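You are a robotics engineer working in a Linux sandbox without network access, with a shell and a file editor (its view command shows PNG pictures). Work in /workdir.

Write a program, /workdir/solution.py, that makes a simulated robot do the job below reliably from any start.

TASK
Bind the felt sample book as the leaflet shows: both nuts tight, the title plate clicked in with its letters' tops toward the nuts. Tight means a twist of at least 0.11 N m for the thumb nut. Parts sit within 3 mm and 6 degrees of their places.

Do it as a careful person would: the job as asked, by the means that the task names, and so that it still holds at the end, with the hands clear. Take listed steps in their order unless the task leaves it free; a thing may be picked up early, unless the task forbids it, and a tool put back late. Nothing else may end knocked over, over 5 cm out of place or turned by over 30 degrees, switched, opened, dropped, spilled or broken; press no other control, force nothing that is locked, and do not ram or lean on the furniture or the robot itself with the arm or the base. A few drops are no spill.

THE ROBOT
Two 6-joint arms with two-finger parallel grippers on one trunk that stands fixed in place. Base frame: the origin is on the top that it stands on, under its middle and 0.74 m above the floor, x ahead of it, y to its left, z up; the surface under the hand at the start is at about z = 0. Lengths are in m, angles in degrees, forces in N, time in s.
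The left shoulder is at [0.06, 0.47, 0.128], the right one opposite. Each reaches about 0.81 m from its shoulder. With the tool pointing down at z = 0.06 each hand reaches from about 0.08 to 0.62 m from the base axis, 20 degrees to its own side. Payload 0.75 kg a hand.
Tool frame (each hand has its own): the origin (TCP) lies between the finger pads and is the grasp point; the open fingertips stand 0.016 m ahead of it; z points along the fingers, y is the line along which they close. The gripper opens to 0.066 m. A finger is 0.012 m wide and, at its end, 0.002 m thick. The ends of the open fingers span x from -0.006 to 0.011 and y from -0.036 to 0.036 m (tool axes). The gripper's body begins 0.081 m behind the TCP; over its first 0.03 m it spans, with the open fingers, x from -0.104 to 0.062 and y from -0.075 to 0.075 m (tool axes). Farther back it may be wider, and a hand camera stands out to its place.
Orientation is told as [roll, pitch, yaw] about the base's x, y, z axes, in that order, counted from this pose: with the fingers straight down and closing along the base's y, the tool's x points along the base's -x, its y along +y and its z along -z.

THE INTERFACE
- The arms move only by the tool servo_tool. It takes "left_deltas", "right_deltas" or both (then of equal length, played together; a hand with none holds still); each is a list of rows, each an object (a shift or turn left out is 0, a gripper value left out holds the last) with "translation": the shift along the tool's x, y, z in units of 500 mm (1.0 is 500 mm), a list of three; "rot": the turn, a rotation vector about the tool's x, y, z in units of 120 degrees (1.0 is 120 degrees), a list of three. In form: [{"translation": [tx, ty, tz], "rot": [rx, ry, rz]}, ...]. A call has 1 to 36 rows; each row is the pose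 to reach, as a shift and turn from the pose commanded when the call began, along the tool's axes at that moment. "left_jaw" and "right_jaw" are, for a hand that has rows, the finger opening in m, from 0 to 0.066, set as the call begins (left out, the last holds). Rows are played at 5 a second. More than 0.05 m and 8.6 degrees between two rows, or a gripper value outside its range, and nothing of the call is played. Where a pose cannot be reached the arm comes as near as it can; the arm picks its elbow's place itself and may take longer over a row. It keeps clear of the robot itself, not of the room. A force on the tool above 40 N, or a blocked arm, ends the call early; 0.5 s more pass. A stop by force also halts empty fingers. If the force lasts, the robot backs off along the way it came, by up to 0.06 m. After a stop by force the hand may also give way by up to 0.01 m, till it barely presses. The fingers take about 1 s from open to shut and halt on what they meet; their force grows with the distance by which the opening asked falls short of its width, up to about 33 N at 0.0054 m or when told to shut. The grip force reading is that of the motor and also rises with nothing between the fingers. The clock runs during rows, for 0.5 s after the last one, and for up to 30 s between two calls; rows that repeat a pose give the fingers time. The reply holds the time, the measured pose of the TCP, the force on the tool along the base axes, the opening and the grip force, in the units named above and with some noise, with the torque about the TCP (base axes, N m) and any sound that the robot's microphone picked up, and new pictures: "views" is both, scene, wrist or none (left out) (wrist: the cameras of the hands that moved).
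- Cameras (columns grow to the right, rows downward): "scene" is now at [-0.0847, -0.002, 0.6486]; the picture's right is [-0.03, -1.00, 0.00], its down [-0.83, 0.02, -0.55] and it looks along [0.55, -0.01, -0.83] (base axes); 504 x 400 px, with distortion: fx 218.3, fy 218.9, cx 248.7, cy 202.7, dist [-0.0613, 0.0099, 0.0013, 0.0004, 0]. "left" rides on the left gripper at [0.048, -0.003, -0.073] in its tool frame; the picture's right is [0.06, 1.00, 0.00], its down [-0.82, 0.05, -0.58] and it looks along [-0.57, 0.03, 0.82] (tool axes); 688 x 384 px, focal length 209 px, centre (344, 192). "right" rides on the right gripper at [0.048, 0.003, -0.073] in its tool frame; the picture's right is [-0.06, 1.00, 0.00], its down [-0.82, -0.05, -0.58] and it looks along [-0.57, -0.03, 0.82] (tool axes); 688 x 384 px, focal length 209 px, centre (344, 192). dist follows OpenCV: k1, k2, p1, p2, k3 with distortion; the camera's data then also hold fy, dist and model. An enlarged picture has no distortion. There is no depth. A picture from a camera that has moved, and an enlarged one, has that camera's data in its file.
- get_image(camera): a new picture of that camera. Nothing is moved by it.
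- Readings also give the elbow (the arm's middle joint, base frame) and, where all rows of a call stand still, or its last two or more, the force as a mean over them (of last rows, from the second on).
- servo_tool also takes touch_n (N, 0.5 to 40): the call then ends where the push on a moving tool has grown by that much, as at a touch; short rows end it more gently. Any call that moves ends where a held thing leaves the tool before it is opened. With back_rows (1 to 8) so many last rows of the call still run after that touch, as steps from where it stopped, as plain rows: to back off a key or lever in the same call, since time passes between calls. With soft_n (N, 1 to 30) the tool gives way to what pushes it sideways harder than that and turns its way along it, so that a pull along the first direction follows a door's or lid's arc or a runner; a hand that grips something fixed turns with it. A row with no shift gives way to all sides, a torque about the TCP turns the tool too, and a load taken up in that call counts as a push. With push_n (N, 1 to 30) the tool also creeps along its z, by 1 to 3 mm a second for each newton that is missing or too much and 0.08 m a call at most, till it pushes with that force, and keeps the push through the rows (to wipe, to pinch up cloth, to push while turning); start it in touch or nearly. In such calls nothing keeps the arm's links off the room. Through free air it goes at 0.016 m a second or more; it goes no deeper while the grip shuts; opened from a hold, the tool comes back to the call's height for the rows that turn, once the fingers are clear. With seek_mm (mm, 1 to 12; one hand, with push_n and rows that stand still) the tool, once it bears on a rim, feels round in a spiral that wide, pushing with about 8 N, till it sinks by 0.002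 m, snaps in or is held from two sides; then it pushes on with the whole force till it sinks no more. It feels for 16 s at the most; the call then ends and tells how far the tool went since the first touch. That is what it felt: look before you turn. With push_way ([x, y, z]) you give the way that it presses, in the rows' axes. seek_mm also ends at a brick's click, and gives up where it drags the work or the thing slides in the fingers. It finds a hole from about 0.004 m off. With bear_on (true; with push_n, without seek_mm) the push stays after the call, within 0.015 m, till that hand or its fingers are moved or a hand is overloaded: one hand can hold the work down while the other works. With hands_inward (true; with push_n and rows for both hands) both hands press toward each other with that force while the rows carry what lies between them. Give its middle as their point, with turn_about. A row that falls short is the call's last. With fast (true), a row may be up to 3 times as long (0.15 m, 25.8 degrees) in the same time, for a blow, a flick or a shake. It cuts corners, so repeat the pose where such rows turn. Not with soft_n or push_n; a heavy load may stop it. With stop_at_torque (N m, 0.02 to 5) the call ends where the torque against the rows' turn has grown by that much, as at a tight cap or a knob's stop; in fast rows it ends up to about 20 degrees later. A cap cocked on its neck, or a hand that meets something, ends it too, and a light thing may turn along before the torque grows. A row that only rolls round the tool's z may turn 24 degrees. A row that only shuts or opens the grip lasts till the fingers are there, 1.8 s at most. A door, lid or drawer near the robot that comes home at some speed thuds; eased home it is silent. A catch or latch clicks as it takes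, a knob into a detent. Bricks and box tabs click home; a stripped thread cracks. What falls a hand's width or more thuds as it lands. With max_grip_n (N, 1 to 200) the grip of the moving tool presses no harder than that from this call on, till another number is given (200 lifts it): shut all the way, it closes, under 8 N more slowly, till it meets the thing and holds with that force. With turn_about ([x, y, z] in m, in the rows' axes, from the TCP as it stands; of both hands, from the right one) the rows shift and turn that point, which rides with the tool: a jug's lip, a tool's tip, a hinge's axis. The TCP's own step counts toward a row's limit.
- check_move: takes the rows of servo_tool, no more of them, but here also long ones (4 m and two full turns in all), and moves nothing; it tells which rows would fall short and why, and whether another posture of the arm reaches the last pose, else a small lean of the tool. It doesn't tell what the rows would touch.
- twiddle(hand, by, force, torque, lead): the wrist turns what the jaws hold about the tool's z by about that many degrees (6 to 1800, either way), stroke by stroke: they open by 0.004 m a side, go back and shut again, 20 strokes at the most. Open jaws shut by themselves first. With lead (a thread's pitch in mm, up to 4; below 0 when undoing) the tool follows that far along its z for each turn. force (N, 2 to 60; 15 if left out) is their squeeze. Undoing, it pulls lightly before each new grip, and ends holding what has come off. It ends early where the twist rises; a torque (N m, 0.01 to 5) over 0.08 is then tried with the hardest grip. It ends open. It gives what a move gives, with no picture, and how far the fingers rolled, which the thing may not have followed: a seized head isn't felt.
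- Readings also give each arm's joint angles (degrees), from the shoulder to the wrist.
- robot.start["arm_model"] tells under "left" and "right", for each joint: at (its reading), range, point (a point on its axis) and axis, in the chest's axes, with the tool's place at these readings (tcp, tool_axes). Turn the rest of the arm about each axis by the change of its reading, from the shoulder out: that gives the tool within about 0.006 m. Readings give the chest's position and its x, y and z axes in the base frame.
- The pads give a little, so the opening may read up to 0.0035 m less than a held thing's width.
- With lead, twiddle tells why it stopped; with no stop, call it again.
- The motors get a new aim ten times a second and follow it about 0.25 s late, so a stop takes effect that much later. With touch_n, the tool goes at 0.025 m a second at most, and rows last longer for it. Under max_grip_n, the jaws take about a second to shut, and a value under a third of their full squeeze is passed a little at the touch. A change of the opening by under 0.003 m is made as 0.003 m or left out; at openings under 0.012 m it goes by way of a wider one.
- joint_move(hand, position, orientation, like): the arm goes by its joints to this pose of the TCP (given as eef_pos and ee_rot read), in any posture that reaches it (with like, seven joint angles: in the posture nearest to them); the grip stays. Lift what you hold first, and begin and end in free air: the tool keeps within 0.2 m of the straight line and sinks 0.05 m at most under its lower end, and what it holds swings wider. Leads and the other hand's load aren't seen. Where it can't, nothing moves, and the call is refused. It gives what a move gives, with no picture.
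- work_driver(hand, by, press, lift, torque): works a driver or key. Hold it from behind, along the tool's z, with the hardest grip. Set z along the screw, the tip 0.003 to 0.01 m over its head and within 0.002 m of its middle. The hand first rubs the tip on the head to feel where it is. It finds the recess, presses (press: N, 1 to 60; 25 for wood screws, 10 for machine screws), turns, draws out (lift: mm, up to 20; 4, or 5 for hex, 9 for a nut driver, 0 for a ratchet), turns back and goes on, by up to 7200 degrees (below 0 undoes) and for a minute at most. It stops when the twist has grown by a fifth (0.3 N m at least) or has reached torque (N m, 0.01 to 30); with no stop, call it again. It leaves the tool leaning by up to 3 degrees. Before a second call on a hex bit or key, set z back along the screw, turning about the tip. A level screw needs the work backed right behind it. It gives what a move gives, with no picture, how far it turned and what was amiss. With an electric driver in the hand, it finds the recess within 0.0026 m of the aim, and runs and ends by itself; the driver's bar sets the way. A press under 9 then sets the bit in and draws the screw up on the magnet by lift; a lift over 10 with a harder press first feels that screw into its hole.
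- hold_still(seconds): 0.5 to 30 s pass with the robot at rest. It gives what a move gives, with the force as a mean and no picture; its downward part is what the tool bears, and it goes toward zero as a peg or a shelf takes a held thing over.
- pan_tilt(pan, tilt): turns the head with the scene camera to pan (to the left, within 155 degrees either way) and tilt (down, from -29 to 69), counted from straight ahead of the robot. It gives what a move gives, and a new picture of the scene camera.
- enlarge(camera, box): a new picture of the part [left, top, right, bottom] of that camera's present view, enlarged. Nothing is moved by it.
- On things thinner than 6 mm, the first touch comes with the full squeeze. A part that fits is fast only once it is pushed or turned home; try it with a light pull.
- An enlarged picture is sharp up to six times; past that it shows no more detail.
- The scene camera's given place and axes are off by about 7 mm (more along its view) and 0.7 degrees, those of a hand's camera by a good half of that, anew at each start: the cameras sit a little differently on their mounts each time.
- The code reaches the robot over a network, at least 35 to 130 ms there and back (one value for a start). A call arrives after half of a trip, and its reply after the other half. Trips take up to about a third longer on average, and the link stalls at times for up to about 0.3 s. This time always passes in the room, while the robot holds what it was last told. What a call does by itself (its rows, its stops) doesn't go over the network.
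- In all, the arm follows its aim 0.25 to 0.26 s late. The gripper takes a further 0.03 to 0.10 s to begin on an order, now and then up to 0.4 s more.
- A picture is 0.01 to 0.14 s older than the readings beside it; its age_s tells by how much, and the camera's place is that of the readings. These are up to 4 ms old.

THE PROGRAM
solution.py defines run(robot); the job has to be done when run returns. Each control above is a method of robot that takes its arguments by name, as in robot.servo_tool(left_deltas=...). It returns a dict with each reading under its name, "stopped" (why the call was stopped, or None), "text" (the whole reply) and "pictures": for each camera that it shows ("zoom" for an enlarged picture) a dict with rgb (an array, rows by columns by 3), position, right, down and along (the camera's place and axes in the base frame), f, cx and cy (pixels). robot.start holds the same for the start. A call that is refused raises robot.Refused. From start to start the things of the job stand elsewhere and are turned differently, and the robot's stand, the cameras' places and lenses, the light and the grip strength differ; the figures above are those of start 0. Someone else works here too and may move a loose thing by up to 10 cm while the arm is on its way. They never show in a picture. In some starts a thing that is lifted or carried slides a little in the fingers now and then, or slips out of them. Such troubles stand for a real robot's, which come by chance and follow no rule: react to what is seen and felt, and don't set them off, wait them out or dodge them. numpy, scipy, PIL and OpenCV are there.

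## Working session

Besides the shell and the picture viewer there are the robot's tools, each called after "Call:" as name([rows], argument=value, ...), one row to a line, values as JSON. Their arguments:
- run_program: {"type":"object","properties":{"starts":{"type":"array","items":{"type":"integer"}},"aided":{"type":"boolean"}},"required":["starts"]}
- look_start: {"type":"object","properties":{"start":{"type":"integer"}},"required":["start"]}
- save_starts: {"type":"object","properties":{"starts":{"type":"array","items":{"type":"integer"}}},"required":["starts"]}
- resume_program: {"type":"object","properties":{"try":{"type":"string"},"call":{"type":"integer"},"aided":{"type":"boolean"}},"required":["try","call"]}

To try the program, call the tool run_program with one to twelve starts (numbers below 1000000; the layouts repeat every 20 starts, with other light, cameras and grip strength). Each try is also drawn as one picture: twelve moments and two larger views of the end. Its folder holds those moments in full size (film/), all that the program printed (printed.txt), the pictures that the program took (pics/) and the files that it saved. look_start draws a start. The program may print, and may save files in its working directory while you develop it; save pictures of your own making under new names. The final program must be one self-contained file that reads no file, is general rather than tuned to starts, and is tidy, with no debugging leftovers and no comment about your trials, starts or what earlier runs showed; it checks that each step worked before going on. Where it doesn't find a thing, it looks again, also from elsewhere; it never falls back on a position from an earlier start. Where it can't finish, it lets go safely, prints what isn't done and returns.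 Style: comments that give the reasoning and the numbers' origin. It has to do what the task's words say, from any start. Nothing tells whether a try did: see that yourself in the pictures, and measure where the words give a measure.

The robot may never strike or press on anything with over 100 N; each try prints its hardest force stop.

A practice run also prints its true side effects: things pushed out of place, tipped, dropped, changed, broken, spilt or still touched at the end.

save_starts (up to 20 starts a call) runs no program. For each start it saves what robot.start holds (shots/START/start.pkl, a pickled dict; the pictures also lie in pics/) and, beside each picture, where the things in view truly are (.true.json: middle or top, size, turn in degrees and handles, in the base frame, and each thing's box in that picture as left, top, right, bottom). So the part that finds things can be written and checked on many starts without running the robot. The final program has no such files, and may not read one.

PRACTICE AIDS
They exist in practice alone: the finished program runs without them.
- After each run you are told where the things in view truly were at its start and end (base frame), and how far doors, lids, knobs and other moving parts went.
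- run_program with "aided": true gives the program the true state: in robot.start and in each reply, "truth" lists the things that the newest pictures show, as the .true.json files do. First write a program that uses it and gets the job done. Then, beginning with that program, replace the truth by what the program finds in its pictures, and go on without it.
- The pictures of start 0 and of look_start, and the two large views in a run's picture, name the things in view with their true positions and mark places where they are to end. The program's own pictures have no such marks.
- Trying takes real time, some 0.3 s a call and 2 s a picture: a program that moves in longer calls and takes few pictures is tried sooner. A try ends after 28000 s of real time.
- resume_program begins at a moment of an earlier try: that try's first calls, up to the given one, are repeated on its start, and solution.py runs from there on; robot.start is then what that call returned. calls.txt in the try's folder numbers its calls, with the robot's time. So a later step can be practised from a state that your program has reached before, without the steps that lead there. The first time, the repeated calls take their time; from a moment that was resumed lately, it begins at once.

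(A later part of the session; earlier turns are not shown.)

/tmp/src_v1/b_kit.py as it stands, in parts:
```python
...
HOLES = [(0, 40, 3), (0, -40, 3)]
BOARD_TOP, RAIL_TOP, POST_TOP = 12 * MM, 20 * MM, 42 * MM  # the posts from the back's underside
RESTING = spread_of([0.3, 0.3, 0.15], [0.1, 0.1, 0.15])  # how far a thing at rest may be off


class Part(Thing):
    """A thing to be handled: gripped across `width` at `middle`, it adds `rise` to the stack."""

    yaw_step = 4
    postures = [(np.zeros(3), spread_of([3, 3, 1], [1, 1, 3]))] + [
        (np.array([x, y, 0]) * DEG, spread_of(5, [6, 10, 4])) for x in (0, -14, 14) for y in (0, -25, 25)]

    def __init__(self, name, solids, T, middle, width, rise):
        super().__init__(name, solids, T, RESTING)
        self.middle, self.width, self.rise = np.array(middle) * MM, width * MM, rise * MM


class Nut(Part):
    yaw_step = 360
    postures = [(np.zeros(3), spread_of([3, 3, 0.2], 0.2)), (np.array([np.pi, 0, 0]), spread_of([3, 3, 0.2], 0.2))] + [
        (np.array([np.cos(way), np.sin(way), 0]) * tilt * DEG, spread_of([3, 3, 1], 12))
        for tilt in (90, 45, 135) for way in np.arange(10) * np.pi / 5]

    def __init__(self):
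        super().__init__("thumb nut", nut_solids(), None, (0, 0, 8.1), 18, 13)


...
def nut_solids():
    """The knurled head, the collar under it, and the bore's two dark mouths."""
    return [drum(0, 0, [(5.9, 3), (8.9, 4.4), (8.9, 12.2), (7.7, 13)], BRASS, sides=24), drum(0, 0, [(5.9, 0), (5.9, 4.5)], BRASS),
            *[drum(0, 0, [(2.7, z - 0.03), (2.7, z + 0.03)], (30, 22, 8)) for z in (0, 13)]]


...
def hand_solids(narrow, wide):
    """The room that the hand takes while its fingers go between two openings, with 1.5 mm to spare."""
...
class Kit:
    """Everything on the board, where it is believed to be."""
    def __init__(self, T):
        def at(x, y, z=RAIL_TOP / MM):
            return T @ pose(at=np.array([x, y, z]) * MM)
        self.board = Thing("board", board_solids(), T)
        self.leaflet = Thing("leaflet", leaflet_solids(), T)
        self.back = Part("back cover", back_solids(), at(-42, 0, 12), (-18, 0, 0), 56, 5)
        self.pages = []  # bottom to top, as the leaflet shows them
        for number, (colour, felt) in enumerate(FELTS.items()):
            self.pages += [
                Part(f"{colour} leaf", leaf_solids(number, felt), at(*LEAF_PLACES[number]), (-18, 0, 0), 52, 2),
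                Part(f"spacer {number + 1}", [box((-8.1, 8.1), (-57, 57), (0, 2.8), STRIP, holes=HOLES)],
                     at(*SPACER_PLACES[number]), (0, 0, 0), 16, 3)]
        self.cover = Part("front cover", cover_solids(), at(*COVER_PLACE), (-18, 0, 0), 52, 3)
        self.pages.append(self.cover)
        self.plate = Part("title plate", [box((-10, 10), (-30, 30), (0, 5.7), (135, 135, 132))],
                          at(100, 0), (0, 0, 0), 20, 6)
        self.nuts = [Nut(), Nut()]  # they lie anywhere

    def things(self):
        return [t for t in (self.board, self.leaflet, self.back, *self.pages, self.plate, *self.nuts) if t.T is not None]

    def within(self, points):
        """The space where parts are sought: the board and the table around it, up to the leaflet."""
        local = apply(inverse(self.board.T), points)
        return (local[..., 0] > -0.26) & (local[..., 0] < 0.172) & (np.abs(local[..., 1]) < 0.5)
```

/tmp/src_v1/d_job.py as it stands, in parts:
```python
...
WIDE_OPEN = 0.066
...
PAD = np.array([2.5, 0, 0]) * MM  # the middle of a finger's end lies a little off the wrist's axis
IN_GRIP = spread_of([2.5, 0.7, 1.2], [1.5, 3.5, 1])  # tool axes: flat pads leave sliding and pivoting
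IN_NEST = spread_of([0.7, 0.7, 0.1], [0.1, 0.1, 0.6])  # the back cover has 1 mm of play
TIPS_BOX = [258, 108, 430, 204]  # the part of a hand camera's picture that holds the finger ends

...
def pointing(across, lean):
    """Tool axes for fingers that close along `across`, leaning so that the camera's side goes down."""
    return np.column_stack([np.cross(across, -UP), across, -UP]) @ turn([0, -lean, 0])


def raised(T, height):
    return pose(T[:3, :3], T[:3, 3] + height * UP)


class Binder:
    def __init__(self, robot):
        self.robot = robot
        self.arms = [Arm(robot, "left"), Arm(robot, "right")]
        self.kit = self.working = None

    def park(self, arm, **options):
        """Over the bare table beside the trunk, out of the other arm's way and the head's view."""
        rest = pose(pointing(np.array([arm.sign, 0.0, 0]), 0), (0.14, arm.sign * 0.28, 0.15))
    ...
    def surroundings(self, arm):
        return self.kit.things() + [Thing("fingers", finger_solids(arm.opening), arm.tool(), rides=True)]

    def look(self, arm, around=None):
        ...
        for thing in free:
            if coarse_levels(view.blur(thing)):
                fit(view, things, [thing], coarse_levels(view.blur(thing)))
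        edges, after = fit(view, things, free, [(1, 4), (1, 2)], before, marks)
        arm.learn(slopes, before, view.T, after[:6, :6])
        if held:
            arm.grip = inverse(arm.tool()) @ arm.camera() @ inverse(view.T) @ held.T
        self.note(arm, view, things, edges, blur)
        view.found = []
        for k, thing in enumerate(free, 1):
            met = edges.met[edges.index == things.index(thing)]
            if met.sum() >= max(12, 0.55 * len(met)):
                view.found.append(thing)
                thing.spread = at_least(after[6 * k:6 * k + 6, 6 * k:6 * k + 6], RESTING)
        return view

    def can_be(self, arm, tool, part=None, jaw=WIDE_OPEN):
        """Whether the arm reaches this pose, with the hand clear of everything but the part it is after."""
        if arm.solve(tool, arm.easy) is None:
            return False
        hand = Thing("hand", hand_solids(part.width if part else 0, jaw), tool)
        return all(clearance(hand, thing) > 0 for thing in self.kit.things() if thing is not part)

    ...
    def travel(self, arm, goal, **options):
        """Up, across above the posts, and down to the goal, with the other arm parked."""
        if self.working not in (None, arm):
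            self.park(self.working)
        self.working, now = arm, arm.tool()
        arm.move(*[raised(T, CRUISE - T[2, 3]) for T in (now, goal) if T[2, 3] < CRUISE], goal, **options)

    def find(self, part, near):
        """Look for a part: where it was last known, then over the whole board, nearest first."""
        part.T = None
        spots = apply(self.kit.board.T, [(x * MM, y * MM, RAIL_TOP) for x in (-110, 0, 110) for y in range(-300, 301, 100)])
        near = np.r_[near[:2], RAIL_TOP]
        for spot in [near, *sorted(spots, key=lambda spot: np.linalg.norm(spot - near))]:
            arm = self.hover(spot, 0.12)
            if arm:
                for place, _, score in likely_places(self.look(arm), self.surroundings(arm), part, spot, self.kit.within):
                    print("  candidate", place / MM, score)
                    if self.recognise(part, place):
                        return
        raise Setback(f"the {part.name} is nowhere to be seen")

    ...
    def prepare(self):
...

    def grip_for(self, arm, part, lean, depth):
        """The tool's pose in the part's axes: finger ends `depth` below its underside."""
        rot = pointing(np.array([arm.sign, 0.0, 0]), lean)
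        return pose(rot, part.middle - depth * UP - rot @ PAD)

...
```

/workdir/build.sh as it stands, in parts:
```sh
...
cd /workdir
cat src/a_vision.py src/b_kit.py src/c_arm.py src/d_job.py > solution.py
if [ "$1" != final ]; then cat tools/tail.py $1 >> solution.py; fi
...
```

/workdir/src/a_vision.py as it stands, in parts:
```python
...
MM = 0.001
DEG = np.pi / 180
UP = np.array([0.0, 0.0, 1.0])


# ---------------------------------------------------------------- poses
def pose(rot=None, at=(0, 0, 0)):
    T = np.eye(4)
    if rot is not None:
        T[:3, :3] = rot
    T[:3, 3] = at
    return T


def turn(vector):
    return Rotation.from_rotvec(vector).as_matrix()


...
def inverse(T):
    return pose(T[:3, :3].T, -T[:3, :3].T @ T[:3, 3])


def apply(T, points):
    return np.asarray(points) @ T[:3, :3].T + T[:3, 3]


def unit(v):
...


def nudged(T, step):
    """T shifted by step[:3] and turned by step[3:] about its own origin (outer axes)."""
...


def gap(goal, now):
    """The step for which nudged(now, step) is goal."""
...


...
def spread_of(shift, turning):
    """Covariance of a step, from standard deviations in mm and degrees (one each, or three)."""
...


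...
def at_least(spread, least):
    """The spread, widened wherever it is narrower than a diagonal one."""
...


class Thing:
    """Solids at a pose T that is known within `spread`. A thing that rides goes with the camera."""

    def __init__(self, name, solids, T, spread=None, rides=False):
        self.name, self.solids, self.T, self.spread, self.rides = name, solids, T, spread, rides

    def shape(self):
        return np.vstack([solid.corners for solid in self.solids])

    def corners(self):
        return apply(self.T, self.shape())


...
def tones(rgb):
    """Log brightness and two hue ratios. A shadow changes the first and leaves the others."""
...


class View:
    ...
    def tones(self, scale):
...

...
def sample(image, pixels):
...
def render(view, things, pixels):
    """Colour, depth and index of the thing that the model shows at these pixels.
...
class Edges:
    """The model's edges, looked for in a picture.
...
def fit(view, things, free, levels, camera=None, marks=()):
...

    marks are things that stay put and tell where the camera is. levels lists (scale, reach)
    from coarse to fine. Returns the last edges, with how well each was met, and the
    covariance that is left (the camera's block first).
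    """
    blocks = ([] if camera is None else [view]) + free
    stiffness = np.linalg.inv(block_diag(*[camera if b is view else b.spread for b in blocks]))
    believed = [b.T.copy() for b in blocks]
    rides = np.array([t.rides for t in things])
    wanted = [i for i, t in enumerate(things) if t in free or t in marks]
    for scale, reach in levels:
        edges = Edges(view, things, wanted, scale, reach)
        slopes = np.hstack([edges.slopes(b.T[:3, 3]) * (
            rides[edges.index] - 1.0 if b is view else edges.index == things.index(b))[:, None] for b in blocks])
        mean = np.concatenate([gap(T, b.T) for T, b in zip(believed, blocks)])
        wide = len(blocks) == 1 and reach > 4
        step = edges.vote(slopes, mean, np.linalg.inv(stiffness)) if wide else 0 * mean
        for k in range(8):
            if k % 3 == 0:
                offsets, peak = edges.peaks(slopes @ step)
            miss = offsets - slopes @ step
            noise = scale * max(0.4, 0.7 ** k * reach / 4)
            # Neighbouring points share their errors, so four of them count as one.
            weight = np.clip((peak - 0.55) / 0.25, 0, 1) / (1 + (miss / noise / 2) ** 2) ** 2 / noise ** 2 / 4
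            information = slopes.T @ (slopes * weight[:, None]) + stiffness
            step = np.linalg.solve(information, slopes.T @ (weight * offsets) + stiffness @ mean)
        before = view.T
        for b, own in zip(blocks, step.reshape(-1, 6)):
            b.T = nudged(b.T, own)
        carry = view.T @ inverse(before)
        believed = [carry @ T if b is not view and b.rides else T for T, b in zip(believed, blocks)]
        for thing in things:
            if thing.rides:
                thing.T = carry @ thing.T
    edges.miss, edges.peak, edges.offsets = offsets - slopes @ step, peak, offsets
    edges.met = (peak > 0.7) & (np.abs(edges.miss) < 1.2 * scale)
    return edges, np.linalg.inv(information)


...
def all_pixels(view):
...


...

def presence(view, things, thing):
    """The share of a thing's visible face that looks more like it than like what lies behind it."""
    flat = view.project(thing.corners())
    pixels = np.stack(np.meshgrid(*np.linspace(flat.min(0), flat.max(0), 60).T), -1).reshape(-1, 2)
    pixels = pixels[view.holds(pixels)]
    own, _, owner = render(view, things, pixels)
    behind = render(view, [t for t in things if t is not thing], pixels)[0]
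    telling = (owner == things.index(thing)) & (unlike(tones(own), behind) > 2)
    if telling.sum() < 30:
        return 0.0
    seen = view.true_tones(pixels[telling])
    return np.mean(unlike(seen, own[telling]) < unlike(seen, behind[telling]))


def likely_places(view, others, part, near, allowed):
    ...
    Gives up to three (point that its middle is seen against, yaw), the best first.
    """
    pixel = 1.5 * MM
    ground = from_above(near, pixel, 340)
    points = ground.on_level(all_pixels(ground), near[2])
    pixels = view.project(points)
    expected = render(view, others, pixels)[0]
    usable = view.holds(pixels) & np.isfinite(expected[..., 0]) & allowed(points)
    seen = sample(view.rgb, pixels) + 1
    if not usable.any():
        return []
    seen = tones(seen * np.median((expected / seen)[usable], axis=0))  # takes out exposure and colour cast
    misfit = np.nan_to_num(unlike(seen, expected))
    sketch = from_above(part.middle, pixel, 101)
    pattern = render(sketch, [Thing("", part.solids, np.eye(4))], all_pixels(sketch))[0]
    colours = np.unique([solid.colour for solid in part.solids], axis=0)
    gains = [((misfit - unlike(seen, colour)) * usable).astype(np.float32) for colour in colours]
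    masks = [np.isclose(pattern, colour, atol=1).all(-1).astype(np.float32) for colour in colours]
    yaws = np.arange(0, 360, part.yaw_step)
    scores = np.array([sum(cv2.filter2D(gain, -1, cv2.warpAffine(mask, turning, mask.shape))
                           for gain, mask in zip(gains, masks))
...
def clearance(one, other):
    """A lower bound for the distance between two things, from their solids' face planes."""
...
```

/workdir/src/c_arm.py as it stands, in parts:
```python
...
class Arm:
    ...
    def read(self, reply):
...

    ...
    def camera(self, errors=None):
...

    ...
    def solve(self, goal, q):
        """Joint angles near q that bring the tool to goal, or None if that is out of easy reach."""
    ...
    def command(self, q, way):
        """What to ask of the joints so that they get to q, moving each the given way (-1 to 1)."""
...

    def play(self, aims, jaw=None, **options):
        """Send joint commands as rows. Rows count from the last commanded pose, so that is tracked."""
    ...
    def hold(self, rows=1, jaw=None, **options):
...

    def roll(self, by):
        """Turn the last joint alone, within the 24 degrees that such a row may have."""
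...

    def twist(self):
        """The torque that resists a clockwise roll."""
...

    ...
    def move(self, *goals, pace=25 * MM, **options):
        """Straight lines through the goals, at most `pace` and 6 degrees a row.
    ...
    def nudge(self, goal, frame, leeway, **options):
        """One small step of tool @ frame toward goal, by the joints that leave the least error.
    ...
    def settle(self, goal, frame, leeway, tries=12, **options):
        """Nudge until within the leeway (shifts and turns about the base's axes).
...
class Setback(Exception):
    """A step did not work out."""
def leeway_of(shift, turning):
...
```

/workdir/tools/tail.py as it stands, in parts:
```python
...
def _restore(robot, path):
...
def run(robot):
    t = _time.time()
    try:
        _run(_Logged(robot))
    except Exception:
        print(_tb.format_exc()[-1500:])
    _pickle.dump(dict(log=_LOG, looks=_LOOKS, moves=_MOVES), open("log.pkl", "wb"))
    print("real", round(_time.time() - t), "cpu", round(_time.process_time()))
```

View /workdir/pics/m.png

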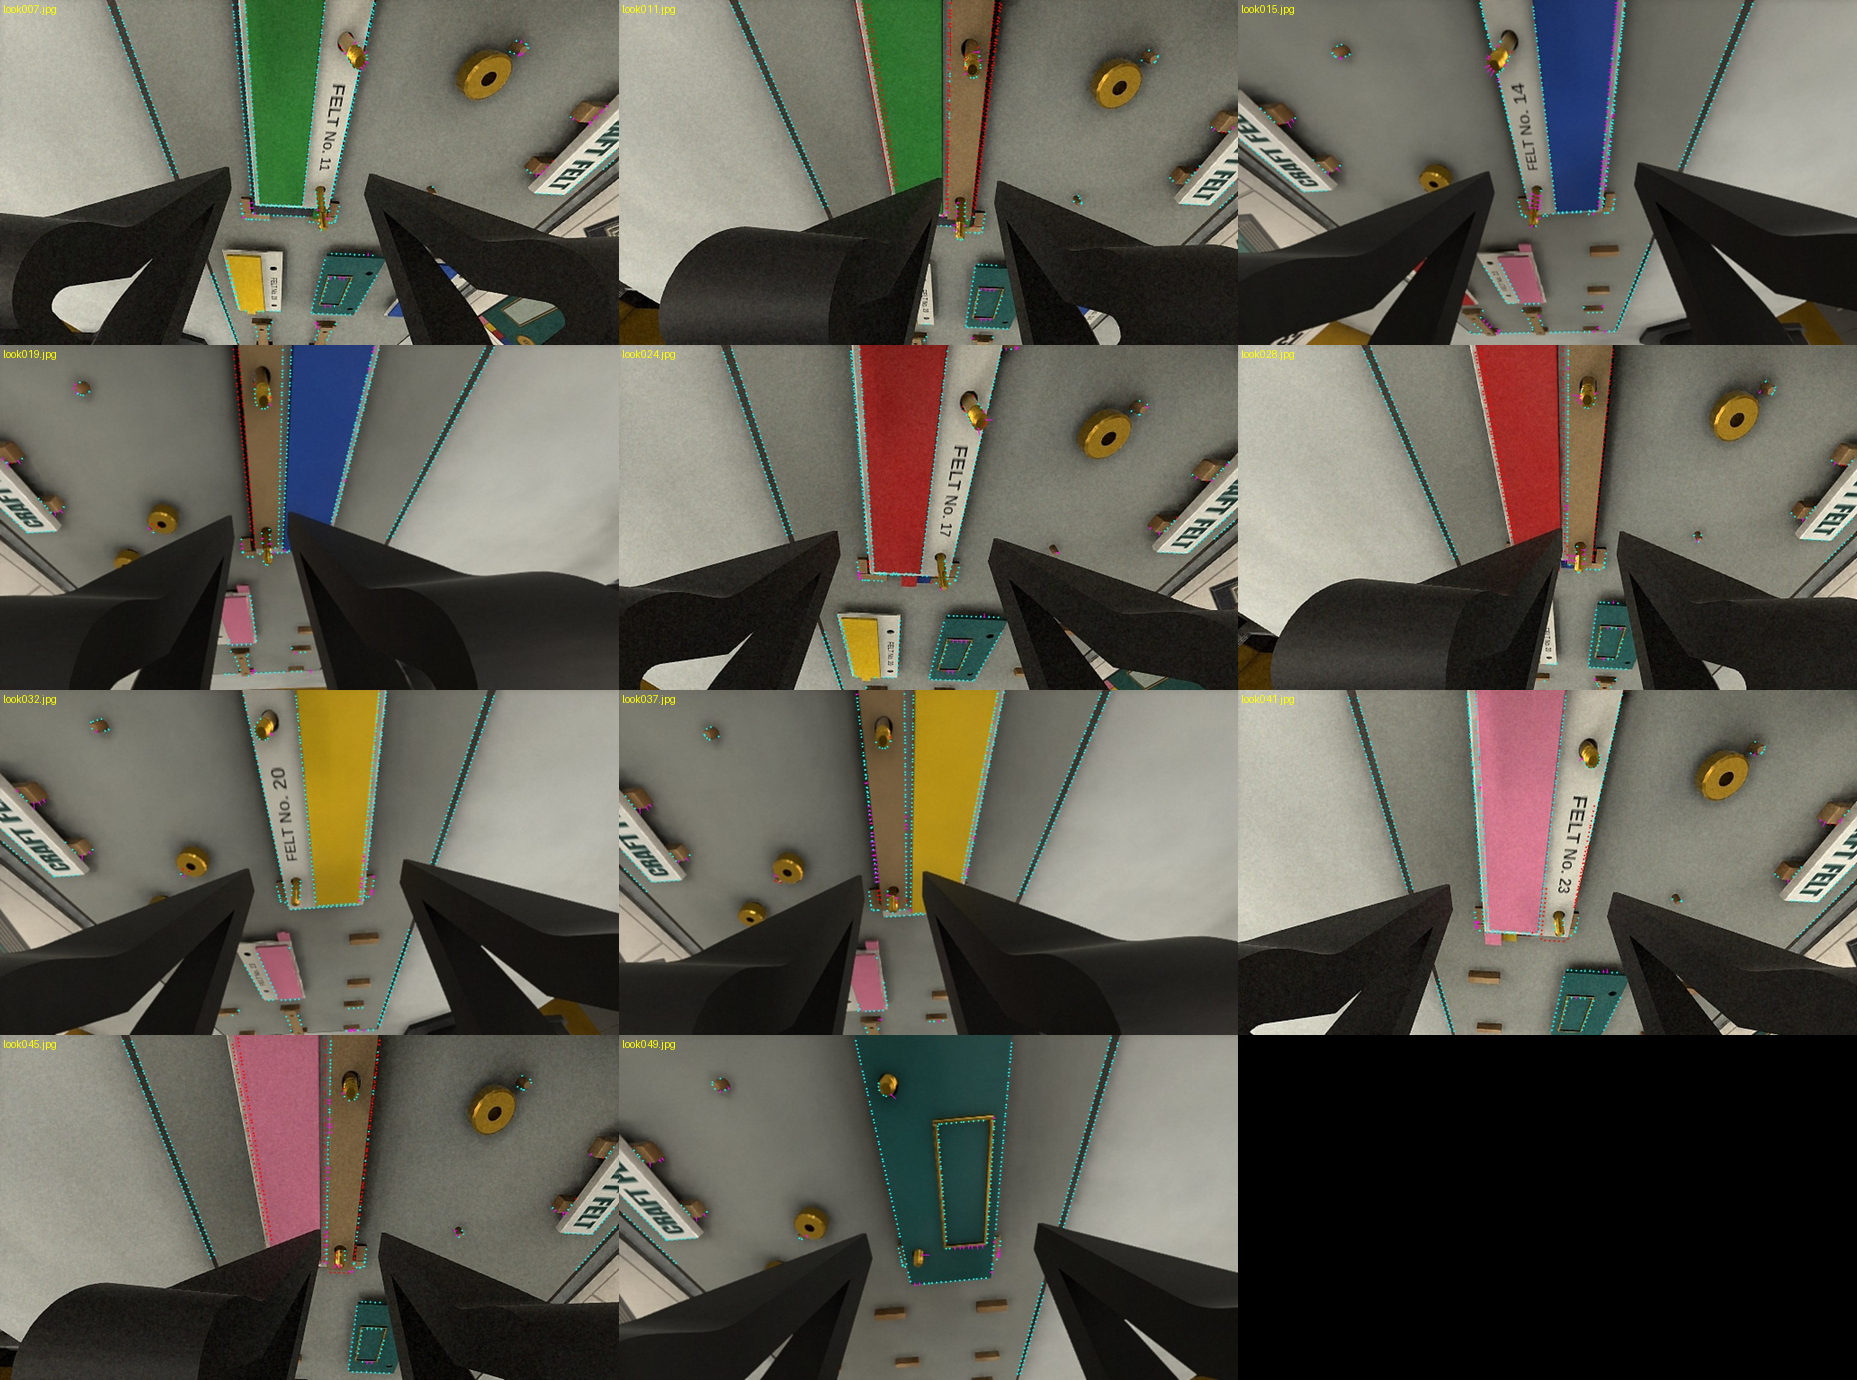

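```bash
cd /workdir && python - <<'E'
s=open('src/a_vision.py').read()
s=s.replace('''    """Solids at a pose T that is known within `spread`. A thing that rides goes with the camera."""

    def __init__(self, name, solids, T, spread=None, rides=False):
        self.name, self.solids, self.T, self.spread, self.rides = name, solids, T, spread, rides
''','''    """Solids at a pose T that is known within `spread`.

    A thing that rides on another, or on the CAMERA, goes with it, and its spread counts from there.
    """

    def __init__(self, name, solids, T, spread=None, rides=None):
        self.name, self.solids, self.T, self.spread, self.rides = name, solids, T, spread, rides
''')
s=s.replace('''UP = np.array([0.0, 0.0, 1.0])
''','''UP = np.array([0.0, 0.0, 1.0])
CAMERA = "camera"
''')
a=s.index('    rides = np.array([t.rides'); b=s.index('        mean = np.concatenate([gap(T, b.T)')
s=s[:a]+'''    riders = [[t for t in things if t.rides is (CAMERA if b is view else b)] for b in blocks]
    # A step of the camera moves all that does not ride on it, the other way.
    sways = np.array([[(t is b or t in own) - (b is view) for t in things] for b, own in zip(blocks, riders)])
    wanted = [i for i, t in enumerate(things) if t in free or t in marks or t.rides in free]
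    for scale, reach in levels:
        edges = Edges(view, things, wanted, scale, reach)
        slopes = np.hstack([edges.slopes(b.T[:3, 3]) * sway[edges.index, None] for b, sway in zip(blocks, sways)])
'''+s[b:]
a=s.index('        before = view.T\n'); b=s.index('    edges.miss, edges.peak')
s=s[:a]+'''        before = [b.T for b in blocks]
        for b, own in zip(blocks, step.reshape(-1, 6)):
            b.T = nudged(b.T, own)
        for b, T, own in zip(blocks, before, riders):
            carry = b.T @ inverse(T)
            believed = [carry @ was if other in own else was for was, other in zip(believed, blocks)]
            for thing in own:
                thing.T = carry @ thing.T
'''+s[b:]
s=s.replace('''def presence(view''','''def true_tones(view, things, pixels):
    """The picture's tones at these pixels, with its exposure and colour cast taken out."""
    grid = all_pixels(view)[::8, ::8]
    ratio = render(view, things, grid)[0] / (sample(view.rgb, grid) + 1)
    known = np.isfinite(ratio[..., 0])
    return tones((sample(view.rgb, pixels) + 1) * (np.median(ratio[known], axis=0) if known.any() else 1))


def presence(view''')
s=s.replace("view.true_tones(pixels[telling])","true_tones(view, things, pixels[telling])")
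s=s.replace('''    seen = sample(view.rgb, pixels) + 1
    if not usable.any():
        return []
    seen = tones(seen * np.median((expected / seen)[usable], axis=0))  # takes out exposure and colour cast
''','''    seen = true_tones(view, others, pixels)
''')
open('src/a_vision.py','w').write(s)

s=open('src/b_kit.py').read()
s=s.replace('''    """A thing to be handled: gripped across `width` at `middle`, it adds `rise` to the stack."""
''','''    """A thing to be handled. T is None while it is lost, and `last` is where it was last known.

    It is gripped across `width` at `middle`, with the fingers' lowest corner `bite` below
    its underside, and it adds `rise` to the stack.
    """
''')
s=s.replace('''    def __init__(self, name, solids, T, middle, width, rise):
        super().__init__(name, solids, T, RESTING)
        self.middle, self.width, self.rise = np.array(middle) * MM, width * MM, rise * MM
''','''    def __init__(self, name, solids, T, middle, width, rise, bite=1.7):
        super().__init__(name, solids, T, RESTING)
        self.middle, self.width, self.rise, self.bite = np.array(middle) * MM, width * MM, rise * MM, bite * MM
        self.home, self.last, self.seat = T, T[:3, 3], None  # seat: its place in the back cover's axes

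    def lose(self):
        if self.T is not None:
            self.T, self.last, self.rides = None, self.T[:3, 3], None
''')
s=s.replace('''    def __init__(self):
        super().__init__("thumb nut", nut_solids(), None, (0, 0, 8.1), 18, 13)
''','''    def __init__(self, near):
        super().__init__("thumb nut", nut_solids(), near, (0, 0, 8.1), 18, 13)
        self.lose()  # the nuts have no fixed place
''')
s=s.replace('''(-18, 0, 0), 52, 3)
        self.pages.append(self.cover)
''','''(-18, 0, 0), 52, 3, bite=0.4)
        self.pages.append(self.cover)
        for page, height in zip(self.pages, np.cumsum([part.rise for part in [self.back, *self.pages]])):
            page.seat = pose(at=height * UP)
''')
s=s.replace('''at(100, 0), (0, 0, 0), 20, 6)
        self.nuts = [Nut(), Nut()]  # they lie anywhere
''','''at(100, 0), (0, 0, 0), 20, 6, bite=-1.8)
        self.plate.seat = self.cover.seat @ pose(at=np.array([-27, 4, 3]) * MM)
        self.nuts = [Nut(at(60, 0)), Nut(at(60, 0))]
''')
s=s.replace('''    def within(self''','''    def bind(self, part):
        """From now on the part is taken to lie in its seat and to move with the back cover."""
        part.T, part.rides = self.back.T @ part.seat, self.back
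        self.disturb()

    def disturb(self):
        """After a touch the book may stand anywhere in its play, and its upper parts in theirs."""
        self.back.spread = IN_NEST
        bound = [t for t in self.things() if t.rides is self.back]
        buried = [t for t in bound if t in self.pages][:-2]
        for part in bound:
            part.T, part.spread = self.back.T @ part.seat, None if part in buried else part.play

    def within(self''')
s=s.replace('''    yaw_step = 4
''','''    play = spread_of([0.35, 0.35, 0.4], [0.2, 0.6, 0.35])  # 6 mm holes on 5 mm posts
    yaw_step = 4
''')
s=s.replace('''    yaw_step = 360
''','''    play = spread_of([0.15, 0.15, 1], 0.5)
    yaw_step = 360
''')
s=s.replace('''# how far a thing at rest may be off
''','''# how far a thing at rest may be off
IN_NEST = spread_of([0.7, 0.7, 0.1], [0.1, 0.1, 0.6])  # the back cover has 1 mm of play
''')
open('src/b_kit.py','w').write(s)

s=open('src/d_job.py').read()
s=s.replace('''IN_NEST = spread_of([0.7, 0.7, 0.1], [0.1, 0.1, 0.6])  # the back cover has 1 mm of play
''','')
s=s.replace("arm.tool(), rides=True)]","arm.tool(), rides=CAMERA)]")
s=s.replace('''        view.found = []
''','''        view.things, view.found = things, []
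''')
s=s.replace('''    def find(self, part, near):
        """Look for a part: where it was last known, then over the whole board, nearest first."""
        part.T = None
''','''    def find(self, part):
        """Look for a lost part: where it was last known, then over the whole board, nearest first."""
''').replace("near = np.r_[near[:2], RAIL_TOP]","near = np.r_[part.last[:2], RAIL_TOP]")
a=s.index('    def grip_for(')
s=s[:a]+'''    # ------------------------------------------------------------ taking and leaving

    def by_nearness(self, T):
        return sorted(self.arms, key=lambda arm: np.linalg.norm(T[:3, 3] - arm.points[0]))

    def flat_grips(self, part):
        """Arms and tool poses (the part's axes) that close on a flat part's long edges, handiest first.

        The wrist leans toward its own shoulder, which lengthens the reach. A part on rails
        is gripped past its underside, one on a bare surface with the finger ends down on that.
        """
        for bite in (part.bite, min(part.bite, -0.2 * MM)):
            for along in (0, 14, -14):
                for lean in (12, 20, 28, 36, -12) if bite == part.bite else (0, 12, 24, 36, -12):
                    for arm in self.by_nearness(part.T):
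                        for side in (arm.sign, -arm.sign):
                            rot = pointing(np.array([side, 0.0, 0]), lean * DEG)
                            depth = bite - END_RADIUS * abs(np.sin(lean * DEG))
                            yield arm, pose(rot, part.middle + [0, along * MM, -depth] - rot @ PAD)

    def nut_grips(self, nut, leans):
        """Arms and tool poses (the nut's axes) that close on its head, square to its axis."""
        middle, axis = apply(nut.T, nut.middle), nut.T[:3, 2]
        for lean in leans:
            for arm in self.by_nearness(nut.T):
                if abs(axis[2]) > np.cos(10 * DEG):
                    acrosses = [spin @ unit(np.cross(UP, middle - arm.points[0])) for spin in SPINS]
                else:
                    acrosses = [side * unit(np.cross(UP, axis)) for side in (1, -1)]
                for across in acrosses:
                    rot = pointing(across, lean * DEG)
                    yield arm, inverse(nut.T) @ pose(rot, middle + rot @ (3.5 * MM * UP - PAD))

    def choose(self, part, grips, goals):
        """The first grip that suits both where the part lies and one of its goals, with that goal."""
        for arm, grip in grips:
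            if self.can_be(arm, part.T @ grip, part):
                for goal in goals(arm, grip):
                    if self.can_be(arm, goal @ grip, part):
                        return arm, grip, goal
        return None

    def pick(self, arm, part, grip):
        self.travel(arm, raised(part.T @ grip, 0.015 + part.rise), jaw=gape(part))
        part.spread = at_least(part.spread, spread_of([1, 1, 0.15], [0.1, 0.1, 1]))
        if part not in self.look(arm).found:
            raise Setback("it is not where it was")
        tool = part.T @ grip
        arm.move(raised(tool, 0.008), pace=8 * MM)
        arm.settle(tool, np.eye(4), leeway_of([1.2, 1.2, 0.7], [1.5, 1, 1]))
        hand = Thing("hand", hand_solids(part.width, gape(part)), tool)
        if part in self.kit.pages and clearance(hand, self.kit.board) < 1 * MM:
            arm.nudge(raised(tool, -2 * MM), np.eye(4), leeway_of([1.2, 1.2, 0.7], 1.5), touching=True)
        arm.hold(1, jaw=0)
        print("  shut", arm.opening, inverse(part.T) @ arm.tool()[:, 3] / MM)
        if not -4 * MM < arm.opening - part.width < 1.5 * MM:  # the pads give by up to 3.5 mm
            raise Setback("the fingers missed it")
        arm.held, arm.grip, part.rides = part, inverse(arm.tool()) @ part.T, CAMERA

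    def release(self, arm, rise=0.04):
        """Open by 3.5 mm a side, which clears the neighbours, and draw straight up."""
        part, arm.held = arm.held, None
        part.T, part.rides = arm.tool() @ arm.grip, None
        arm.hold(2, jaw=part.width + 0.007)
        arm.move(raised(arm.tool(), rise), pace=12 * MM)

    def put_down(self, arm, T):
        part = arm.held
        self.travel(arm, raised(T, 0.008) @ inverse(arm.grip))
        arm.settle(raised(T, 0.001), arm.grip, leeway_of([3, 3, 1], 2), touching=True)
        self.release(arm)
        part.lose()

    def look_at_held(self, arm):
        """Find the held part and the book in one picture, so that the camera's own error drops out."""
        part = arm.held
        part.T = arm.tool() @ arm.grip
        self.kit.disturb()
        was = self.kit.back.T, arm.grip
        found = part in self.look(arm, part.corners() if part in self.kit.pages else None).found
        print("   back moved", gap(self.kit.back.T, was[0]) / leeway_of(1, 1), "grip", gap(arm.grip, was[1]) / leeway_of(1, 1))
        if not found:
            raise Setback("it is not in the fingers as it should be")

    def offset(self, arm, place):
        """How far the held part is from a place in the back cover's axes."""
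        return gap(arm.tool() @ arm.grip, self.kit.back.T @ place)

    def engage(self, arm, entry, beside, aligned, sinks):
        """Lower the held part past an entry (back cover's axes), until it truly sinks by `sinks`.

        It first waits `beside` the entry, where it does not hide it from the camera.
        """
        def over(height, aside=0):
            return self.kit.back.T @ pose(at=height * UP + aside) @ entry

        def show(what):
            print("  ", what, self.offset(arm, entry) / leeway_of(1, 1), arm.reply[f"{arm.side}_force"])

        self.travel(arm, over(0.015, beside) @ inverse(arm.grip))
        for _ in range(6):
            arm.move(over(0.007, beside) @ inverse(arm.grip), pace=8 * MM)
            self.look_at_held(arm)
            show("beside")
            arm.move(over(0.004) @ inverse(arm.grip), pace=8 * MM)
            arm.settle(over(0.0025), arm.grip, aligned, tries=25)
            show("aligned")
            arm.nudge(over(-sinks - 0.003), arm.grip, aligned * [0.9, 0.9, 1.7, 2.5, 2, 0.9], touching=True)
            show("engaged")
            if self.offset(arm, entry)[2] < -sinks:
                self.look_at_held(arm)
                show("seen")
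                if self.offset(arm, entry)[2] < -sinks:
                    return
            arm.move(raised(arm.tool(), 0.008), touching=True)
        raise Setback("it does not go on")

    def check_seat(self, arm, part):
        self.kit.bind(part)
        view = self.look(arm, self.kit.back.corners())
        share = presence(view, view.things, part)
        print("  lies", part in view.found, f"{share:.2f}", gap(part.T, self.kit.back.T @ part.seat) / leeway_of(1, 1))
        if share < 0.6:
            raise Setback("it does not lie in its seat")

    # ------------------------------------------------------------ the pages

    def add_page(self, page):
        tips = pose(at=POST_TOP * UP)
        plan = self.choose(page, self.flat_grips(page), lambda arm, grip: [raised(self.kit.back.T @ tips, 0.002)])
        if plan is None:
            raise Setback("no grip reaches it")
        arm, grip, _ = plan
        self.pick(arm, page, grip)
        self.engage(arm, tips, np.array([-0.014, 0, 0]), leeway_of([0.45, 0.45, 1.2], [0.8, 1.5, 0.35]), 0.002)
        self.slide_down(arm, page, tips)
        self.release(arm)
        self.check_seat(arm, page)

    def slide_down(self, arm, page, tips):
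        """The posts widen 10 mm below their tips, and a page that is off centre catches there.

        It is let go 2.5 mm above its seat, where the fingers are clear of the felt under it.
        """
        def below(depth):
            return raised(self.kit.back.T @ tips, -depth)

        def show(what):
            print("  ", what, self.offset(arm, tips) / leeway_of(1, 1), arm.reply[f"{arm.side}_force"])

        last = POST_TOP - page.seat[2, 3] - (0 if page is self.kit.cover else 0.0025)
        straight = leeway_of([0.4, 0.4, 2], [2, 3, 0.3])
        for _ in range(6):
            arm.settle(below(0.006), arm.grip, leeway_of([0.6, 0.6, 2.5], [1.2, 2, 0.45]), tries=8, touching=True)
            show("centred")
            arm.nudge(below(min(0.015, last + 0.001)), arm.grip, straight, touching=True)
            show("ledge")
            if self.offset(arm, tips)[2] < -0.0113:
                break
            arm.nudge(below(0.006), arm.grip, straight, touching=True)
            self.look_at_held(arm)
        else:
            raise Setback("it catches on the posts")
        if self.offset(arm, tips)[2] > 0.001 - last:
            arm.move(below(last) @ inverse(arm.grip), pace=4 * MM, touching=True)
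        show("down")

    # ------------------------------------------------------------ the nuts

    def add_nut(self, nut, hole):
        tip = np.array([hole[0] * MM, hole[1] * MM, POST_TOP])

        def goals(arm, grip):
            handy = unit(np.cross(UP, apply(self.kit.back.T, tip) - arm.points[0]))
            facing = turn(UP * (np.arctan2(*handy[1::-1]) - np.arctan2(*grip[1::-1, 1])))
            return [pose(spin @ facing, apply(self.kit.back.T, tip)) for spin in SPINS]

        plan = self.choose(nut, self.nut_grips(nut, (0, 15, 28, 40)), goals)
        if plan is None:
            raise Setback("no grip reaches it")
        arm, grip, goal = plan
        self.pick(arm, nut, grip)
        entry = inverse(self.kit.back.T) @ goal
        aside = -0.012 * unit(np.cross(UP, (entry @ grip)[:3, 1]))
        self.engage(arm, entry, aside, leeway_of([0.4, 0.4, 1.2], [1, 1, 30]), 0.0022)
        self.release(arm, rise=0.02)
        nut.seat = raised(entry, -LEAD_IN)
        self.check_seat(arm, nut)

    def tighten(self, nut):
        """Run a nut down in strokes of the last joint alone, so that the hand stays over the post."""
        def around(arm, roll):
            # The finger ends stay 2.4 mm above the cover's frame and still cover the seated head.
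            post = apply(self.kit.back.T, np.r_[nut.seat[:2, 3], POST_TOP - 0.0055])
            q = arm.solve(pose(pointing(unit(np.cross(UP, post - arm.points[0])), 0), post), arm.easy)
            if q is None:
                raise Setback("no hand can stand upright over it")
            return np.r_[q[:5], roll]

        def look():
            self.kit.disturb()
            if nut not in self.look(arm).found:
                raise Setback("it is not on its post")
            nut.seat[2, 3] = (inverse(self.kit.back.T) @ nut.T)[2, 3]

        arm = self.by_nearness(nut.T)[0]
        self.travel(arm, raised(arm.tool(around(arm, STROKE)), 0.022), jaw=0.03)
        look()
        arm.move(raised(arm.tool(around(arm, STROKE)), 0.003), pace=8 * MM)
        arm.settle(arm.tool(around(arm, STROKE)), np.eye(4), leeway_of([0.7, 0.7, 1], [0.6, 0.6, 30]))
        friction = []
        for _ in range(5):
            arm.roll(-45 * DEG)
            friction.append(arm.twist())
        friction = np.mean(friction)
        for _ in range(16):
            arm.roll(STROKE - arm.aim[5])
            look()
            # Rolling shakes the other joints loose from their friction, so what is left is mended in the command.
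            miss = gap(arm.tool(), arm.tool(around(arm, arm.q[5])))
            arm.play([arm.aim + 0.8 * (around(arm, arm.q[5]) - arm.q)], jaw=0)
            twists, step = [0.0], 8 * DEG
            while arm.aim[5] > -STROKE and min(twists[-2:]) < TIGHT:
                arm.roll(-step)
                twists.append(arm.twist() - friction)
                step = (8 if twists[-1] > 0.06 else 33) * DEG
            print(f"   stroke nut {(nut.seat[2, 3] - POST_TOP) / MM:.1f} miss", miss[:5] / leeway_of(1, 1)[:5], arm.opening, f"{friction:.3f}", np.array(twists[1:]))
            arm.hold(1, jaw=0.025)
            nut.seat[2, 3] -= PITCH * (STROKE - arm.q[5]) / (2 * np.pi)
            if min(twists[-2:]) >= TIGHT:
                arm.move(raised(arm.tool(), 0.03), pace=8 * MM)
                return
        raise Setback("it does not get tight")

    # ------------------------------------------------------------ the title plate

    def add_plate(self, plate):
        rim = raised(plate.seat, 0.0021)
        plan = self.choose(plate, self.flat_grips(plate), lambda arm, grip: [self.kit.back.T @ rim])
        if plan is None:
            raise Setback("no grip reaches it")
        arm, grip, _ = plan
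        self.pick(arm, plate, grip)
        self.engage(arm, rim, np.array([0, 0, 0.012]), leeway_of([0.3, 0.3, 1.2], [1, 1.5, 0.4]), -0.001)
        self.release(arm, rise=0.025)
        self.check_seat(arm, plate)

    # ------------------------------------------------------------ the whole

    def withdraw(self):
        """After a setback: lay down what is still held, open, and rise."""
        arm = self.working
        if arm.held and arm.opening > arm.held.width - 4 * MM:
            self.put_down(arm, arm.held.home)
        if arm.held:
            arm.held.T, arm.held = arm.tool() @ arm.grip, None
        arm.move(raised(arm.tool(), 0.03), pace=8 * MM)

    def persist(self, step, part, *more):
        for _ in range(5):
            try:
                if part.T is None:
                    self.find(part)
                return step(part, *more)
            except Setback as setback:
                print(f"{part.name}: {setback}")
                self.withdraw()
                part.lose()
        raise Setback(f"the {part.name} could not be put in place")


def run(robot):
    binder = Binder(robot)
    binder.prepare()
    kit = binder.kit
    for page in kit.pages:
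        print("==", page.name)
        binder.persist(binder.add_page, page)
        binder.checkpoint(page.name)
    for nut, hole in zip(kit.nuts, HOLES):
        binder.persist(binder.add_nut, nut, hole)
        binder.checkpoint("nut on")
        binder.tighten(nut)
        binder.checkpoint("nut tight")
    binder.tighten(kit.nuts[0])
    binder.checkpoint("again")
    binder.persist(binder.add_plate, kit.plate)
    binder.checkpoint("plate")
'''
s=s.replace('''    def can_be(self, arm, tool, part=None, jaw=WIDE_OPEN):''','''    def can_be(self, arm, tool, part=None):''')
s=s.replace('''        if arm.solve(tool, arm.easy) is None:
            return False
        hand = Thing("hand", hand_solids(part.width if part else 0, jaw), tool)''','''        q = arm.solve(tool, arm.easy)
        if q is None or abs(q[5]) > 160 * DEG:  # some roll is kept for aligning
            return False
        hand = Thing("hand", hand_solids(part.width, gape(part)) if part else hand_solids(0, WIDE_OPEN), tool)''')
s=s.replace('''class Binder:''','''def gape(part):
    return min(WIDE_OPEN, part.width + 0.014)


class Binder:''')
s=s.replace('''TIPS_BOX =''','''END_RADIUS = 6.5 * MM  # from the middle of a finger's end to its corners, with some room
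SPINS = [turn(UP * angle * DEG) for angle in sorted(range(-180, 180, 20), key=abs)]
PITCH, LEAD_IN = 0.8 * MM, 4.5 * MM  # an M5 thread; a nut sinks this far onto a post before it bites
STROKE = 135 * DEG  # either way; after three quarters of a turn the pads centre the nut the other way too
TIGHT = 0.17  # N m beyond the wrist's friction: the 0.11 asked, and three times the reading's noise
TIPS_BOX =''')
open('src/d_job.py','w').write(s)
E
cat > /tmp/old.py <<'E'
def _old(robot, path):
    b = _restore(robot, path)
    k = Kit(b.kit.board.T)
    k.back.T = b.kit.back.T
    for p in k.pages: k.bind(p)
    b.kit = k
    for a in b.arms: a.easy = np.array([52,17,68,0,95,52]) * DEG
    return b
E
cat /tmp/old.py > /tmp/x6.py; cat >> /tmp/x6.py <<'E'
def _run(robot):
    binder = _old(robot, "/workdir/runs/016_start0/state0295.pkl")
    binder.working = binder.arms[1]; kit = binder.kit
    for nut, hole in zip(kit.nuts, HOLES):
        binder.persist(binder.add_nut, nut, hole)
        binder.checkpoint("nut on")
        binder.tighten(nut)
        binder.checkpoint("nut tight")
    binder.tighten(kit.nuts[0])
    binder.checkpoint("again")
    binder.persist(binder.add_plate, kit.plate)
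    binder.checkpoint("plate")
E
./build.sh /tmp/x6.py; sed -i 's/^    t = _time.time()$/    t = _time.time()/' tools/tail.py; grep -n "rides" src/*.py
```

```text
src/a_vision.py:111:    A thing that rides on another, or on the CAMERA, goes with it, and its spread counts from there.
src/a_vision.py:114:    def __init__(self, name, solids, T, spread=None, rides=None):
src/a_vision.py:115:        self.name, self.solids, self.T, self.spread, self.rides = name, solids, T, spread, rides
src/a_vision.py:363:    riders = [[t for t in things if t.rides is (CAMERA if b is view else b)] for b in blocks]
src/a_vision.py:366:    wanted = [i for i, t in enumerate(things) if t in free or t in marks or t.rides in free]
src/b_kit.py:40:            self.T, self.last, self.rides = None, self.T[:3, 3], None
src/b_kit.py:154:        part.T, part.rides = self.back.T @ part.seat, self.back
src/b_kit.py:160:        bound = [t for t in self.things() if t.rides is self.back]
src/d_job.py:72:        return self.kit.things() + [Thing("fingers", finger_solids(arm.opening), arm.tool(), rides=CAMERA)]
src/d_job.py:237:        arm.held, arm.grip, part.rides = part, inverse(arm.tool()) @ part.T, CAMERA
src/d_job.py:242:        part.T, part.rides = arm.tool() @ arm.grip, None
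```

Call:
resume_program(try="016_start0", call=295)

```text
start 0: the program ran to its end; ended at 633 s after 180 calls; force stops 0; side effects: felt nut is still touched; picture: runs/027_start0/film.png
truly, at the start (base frame, m): green sample leaf middle [0.275, 0.164, 0.022], turned -90.0 degrees; spacer strip middle [0.275, 0.325, 0.022], turned -90.0 degrees; blue sample leaf middle [0.455, -0.186, 0.022], turned -90.0 degrees; spacer strip middle [0.365, 0.325, 0.022], turned -90.0 degrees; red sample leaf middle [0.455, 0.164, 0.022], turned -90.0 degrees; spacer strip middle [0.455, 0.325, 0.022], turned -90.0 degrees; yellow sample leaf middle [0.275, -0.186, 0.022], turned -90.0 degrees; spacer strip middle [0.275, -0.345, 0.022], turned -90.0 degrees; pink sample leaf middle [0.365, 0.164, 0.022], turned -90.0 degrees; spacer strip middle [0.365, -0.345, 0.022], turned -90.0 degrees; front cover middle [0.365, -0.181, 0.023], turned -90.0 degrees; thumb nut middle [0.43, 0.059, 0.019], turned 75.0 degrees; thumb nut middle [0.388, 0.02, 0.019], turned -176.0 degrees; title plate middle [0.465, -0.01, 0.023], turned -90.0 degrees; back cover middle [0.305, -0.01, 0.033], turned -90.0 degrees; sample book kit board middle [0.365, -0.01, 0.01], turned -90.0 degrees
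truly, at the end (base frame, m): green sample leaf middle [0.305, -0.011, 0.019], turned -91.0 degrees; spacer strip middle [0.323, -0.01, 0.02], turned -91.0 degrees; blue sample leaf middle [0.305, -0.011, 0.024], turned -91.0 degrees; red sample leaf middle [0.305, -0.01, 0.029], turned -91.0 degrees; spacer strip middle [0.324, -0.01, 0.03], turned -91.0 degrees; yellow sample leaf middle [0.305, -0.011, 0.034], turned -91.0 degrees; spacer strip middle [0.323, -0.01, 0.025], turned -91.0 degrees; pink sample leaf middle [0.304, -0.01, 0.039], turned -91.0 degrees; spacer strip middle [0.322, -0.01, 0.035], turned -91.0 degrees; front cover middle [0.305, -0.005, 0.044], turned -90.0 degrees; thumb nut middle [0.323, 0.03, 0.051], turned 25.0 degrees; thumb nut middle [0.315, -0.042, 0.064], turned -46.0 degrees; title plate middle [0.465, -0.01, 0.023], turned -90.0 degrees; back cover middle [0.305, -0.009, 0.033], turned -91.0 degrees; sample book kit board middle [0.365, -0.01, 0.01], turned -90.0 degrees; leaflet middle [0.625, -0.039, 0.133], turned -90.0 degrees
tight
  look 16 call 458 right blur 0.8 met 0.70 of 479 back cover:16/16 thumb nut:10/23
  candidate [394.73  10.68  20.  ] 6.860866
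  look 17 call 461 left blur 4.5 met 0.55 of 29 back cover:0/0 thumb nut:2/13
  ways [(49, 0), (41, 164), (31, 21)] [393.67   9.57  13.11]
  look 18 call 463 left blur 4.3 met 0.68 of 431 back cover:4/4 thumb nut:27/48
  ways [(87, 0), (77, 163)] [393.35  10.97  13.11]
  look 19 call 465 left blur 4.4 met 0.94 of 537 back cover:0/0 thumb nut:29/57
  ways [(119, 0)] [392.86   9.57  13.11]
  look 20 call 467 left blur 1.4 met 0.57 of 416 back cover:25/29 thumb nut:9/10 thumb nut:23/25
  shut 0.0167 [   2.4    -0.14    4.62 1000.  ]
  look 21 call 475 left blur 1.5 met 0.68 of 527 back cover:36/43 thumb nut:0/0 thumb nut:16/22
   back moved [ 0.14 -0.6  -0.    0.01  0.    0.08] grip [ 0.22 -0.41  0.38 -0.27  1.71  0.01]
   beside [-6.54  7.48  3.6  -1.21 -0.94  0.06] [-3.6, 6.4, -2.8]
thumb nut: the left arm cannot reach [ 0.33 -0.06  0.06]
         ~~~~~~^^^^^^^^^^^^^^^^
  File "solution.py", line 877, in joints
    raise Setback(f"the {self.side} arm cannot reach {goal[:3, 3].round(3)}")
<run_path>.Setback: the left arm cannot reach [ 0.33 -0.06  0.06]

During handling of the above exception, another exception occurred:

Traceback (most recent call last):
  File "solution.py", line 1460, in run
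    _run(_Logged(robot))
    ~~~~^^^^^^^^^^^^^^^^
  File "solution.py", line 1477, in _run
    binder.persist(binder.add_nut, nut, hole)
    ~~~~~~~~~~~~~~^^^^^^^^^^^^^^^^^^^^^^^^^^^
  File "solution.py", line 1378, in persist
    self.withdraw()
    ~~~~~~~~~~~~~^^
  File "solution.py", line 1365, in withdraw
    self.put_down(arm, arm.held.home)
    ~~~~~~~~~~~~~^^^^^^^^^^^^^^^^^^^^
  File "solution.py", line 1180, in put_down
    self.travel(arm, raised(T, 0.008) @ inverse(arm.grip))
    ~~~~~~~~~~~^^^^^^^^^^^^^^^^^^^^^^^^^^^^^^^^^^^^^^^^^^^
  File "solution.py", line 1063, in travel
    arm.move(*[raised(T, CRUISE - T[2, 3]) for T in (now, goal) if T[2, 3] < CRUISE], goal, **options)
    ~~~~~~~~^^^^^^^^^^^^^^^^^^^^^^^^^^^^^^^^^^^^^^^^^^^^^^^^^^^^^^^^^^^^^^^^^^^^^^^^^^^^^^^^^^^^^^^^^^
  File "solution.py", line 885, in move
    first, last = path[-1][5], joints(goal, path[-1])[5]
                               ~~~~~~^^^^^^^^^^^^^^^^
  File "solution.py", line 877, in joints
    raise Setback(f"the {self.side} arm cannot reach {goal[:3, 3].round(3)}")
<run_path>.Setback: the left arm cannot reach [ 0.43 -0.02  0.07]

real 338 cpu 25
```

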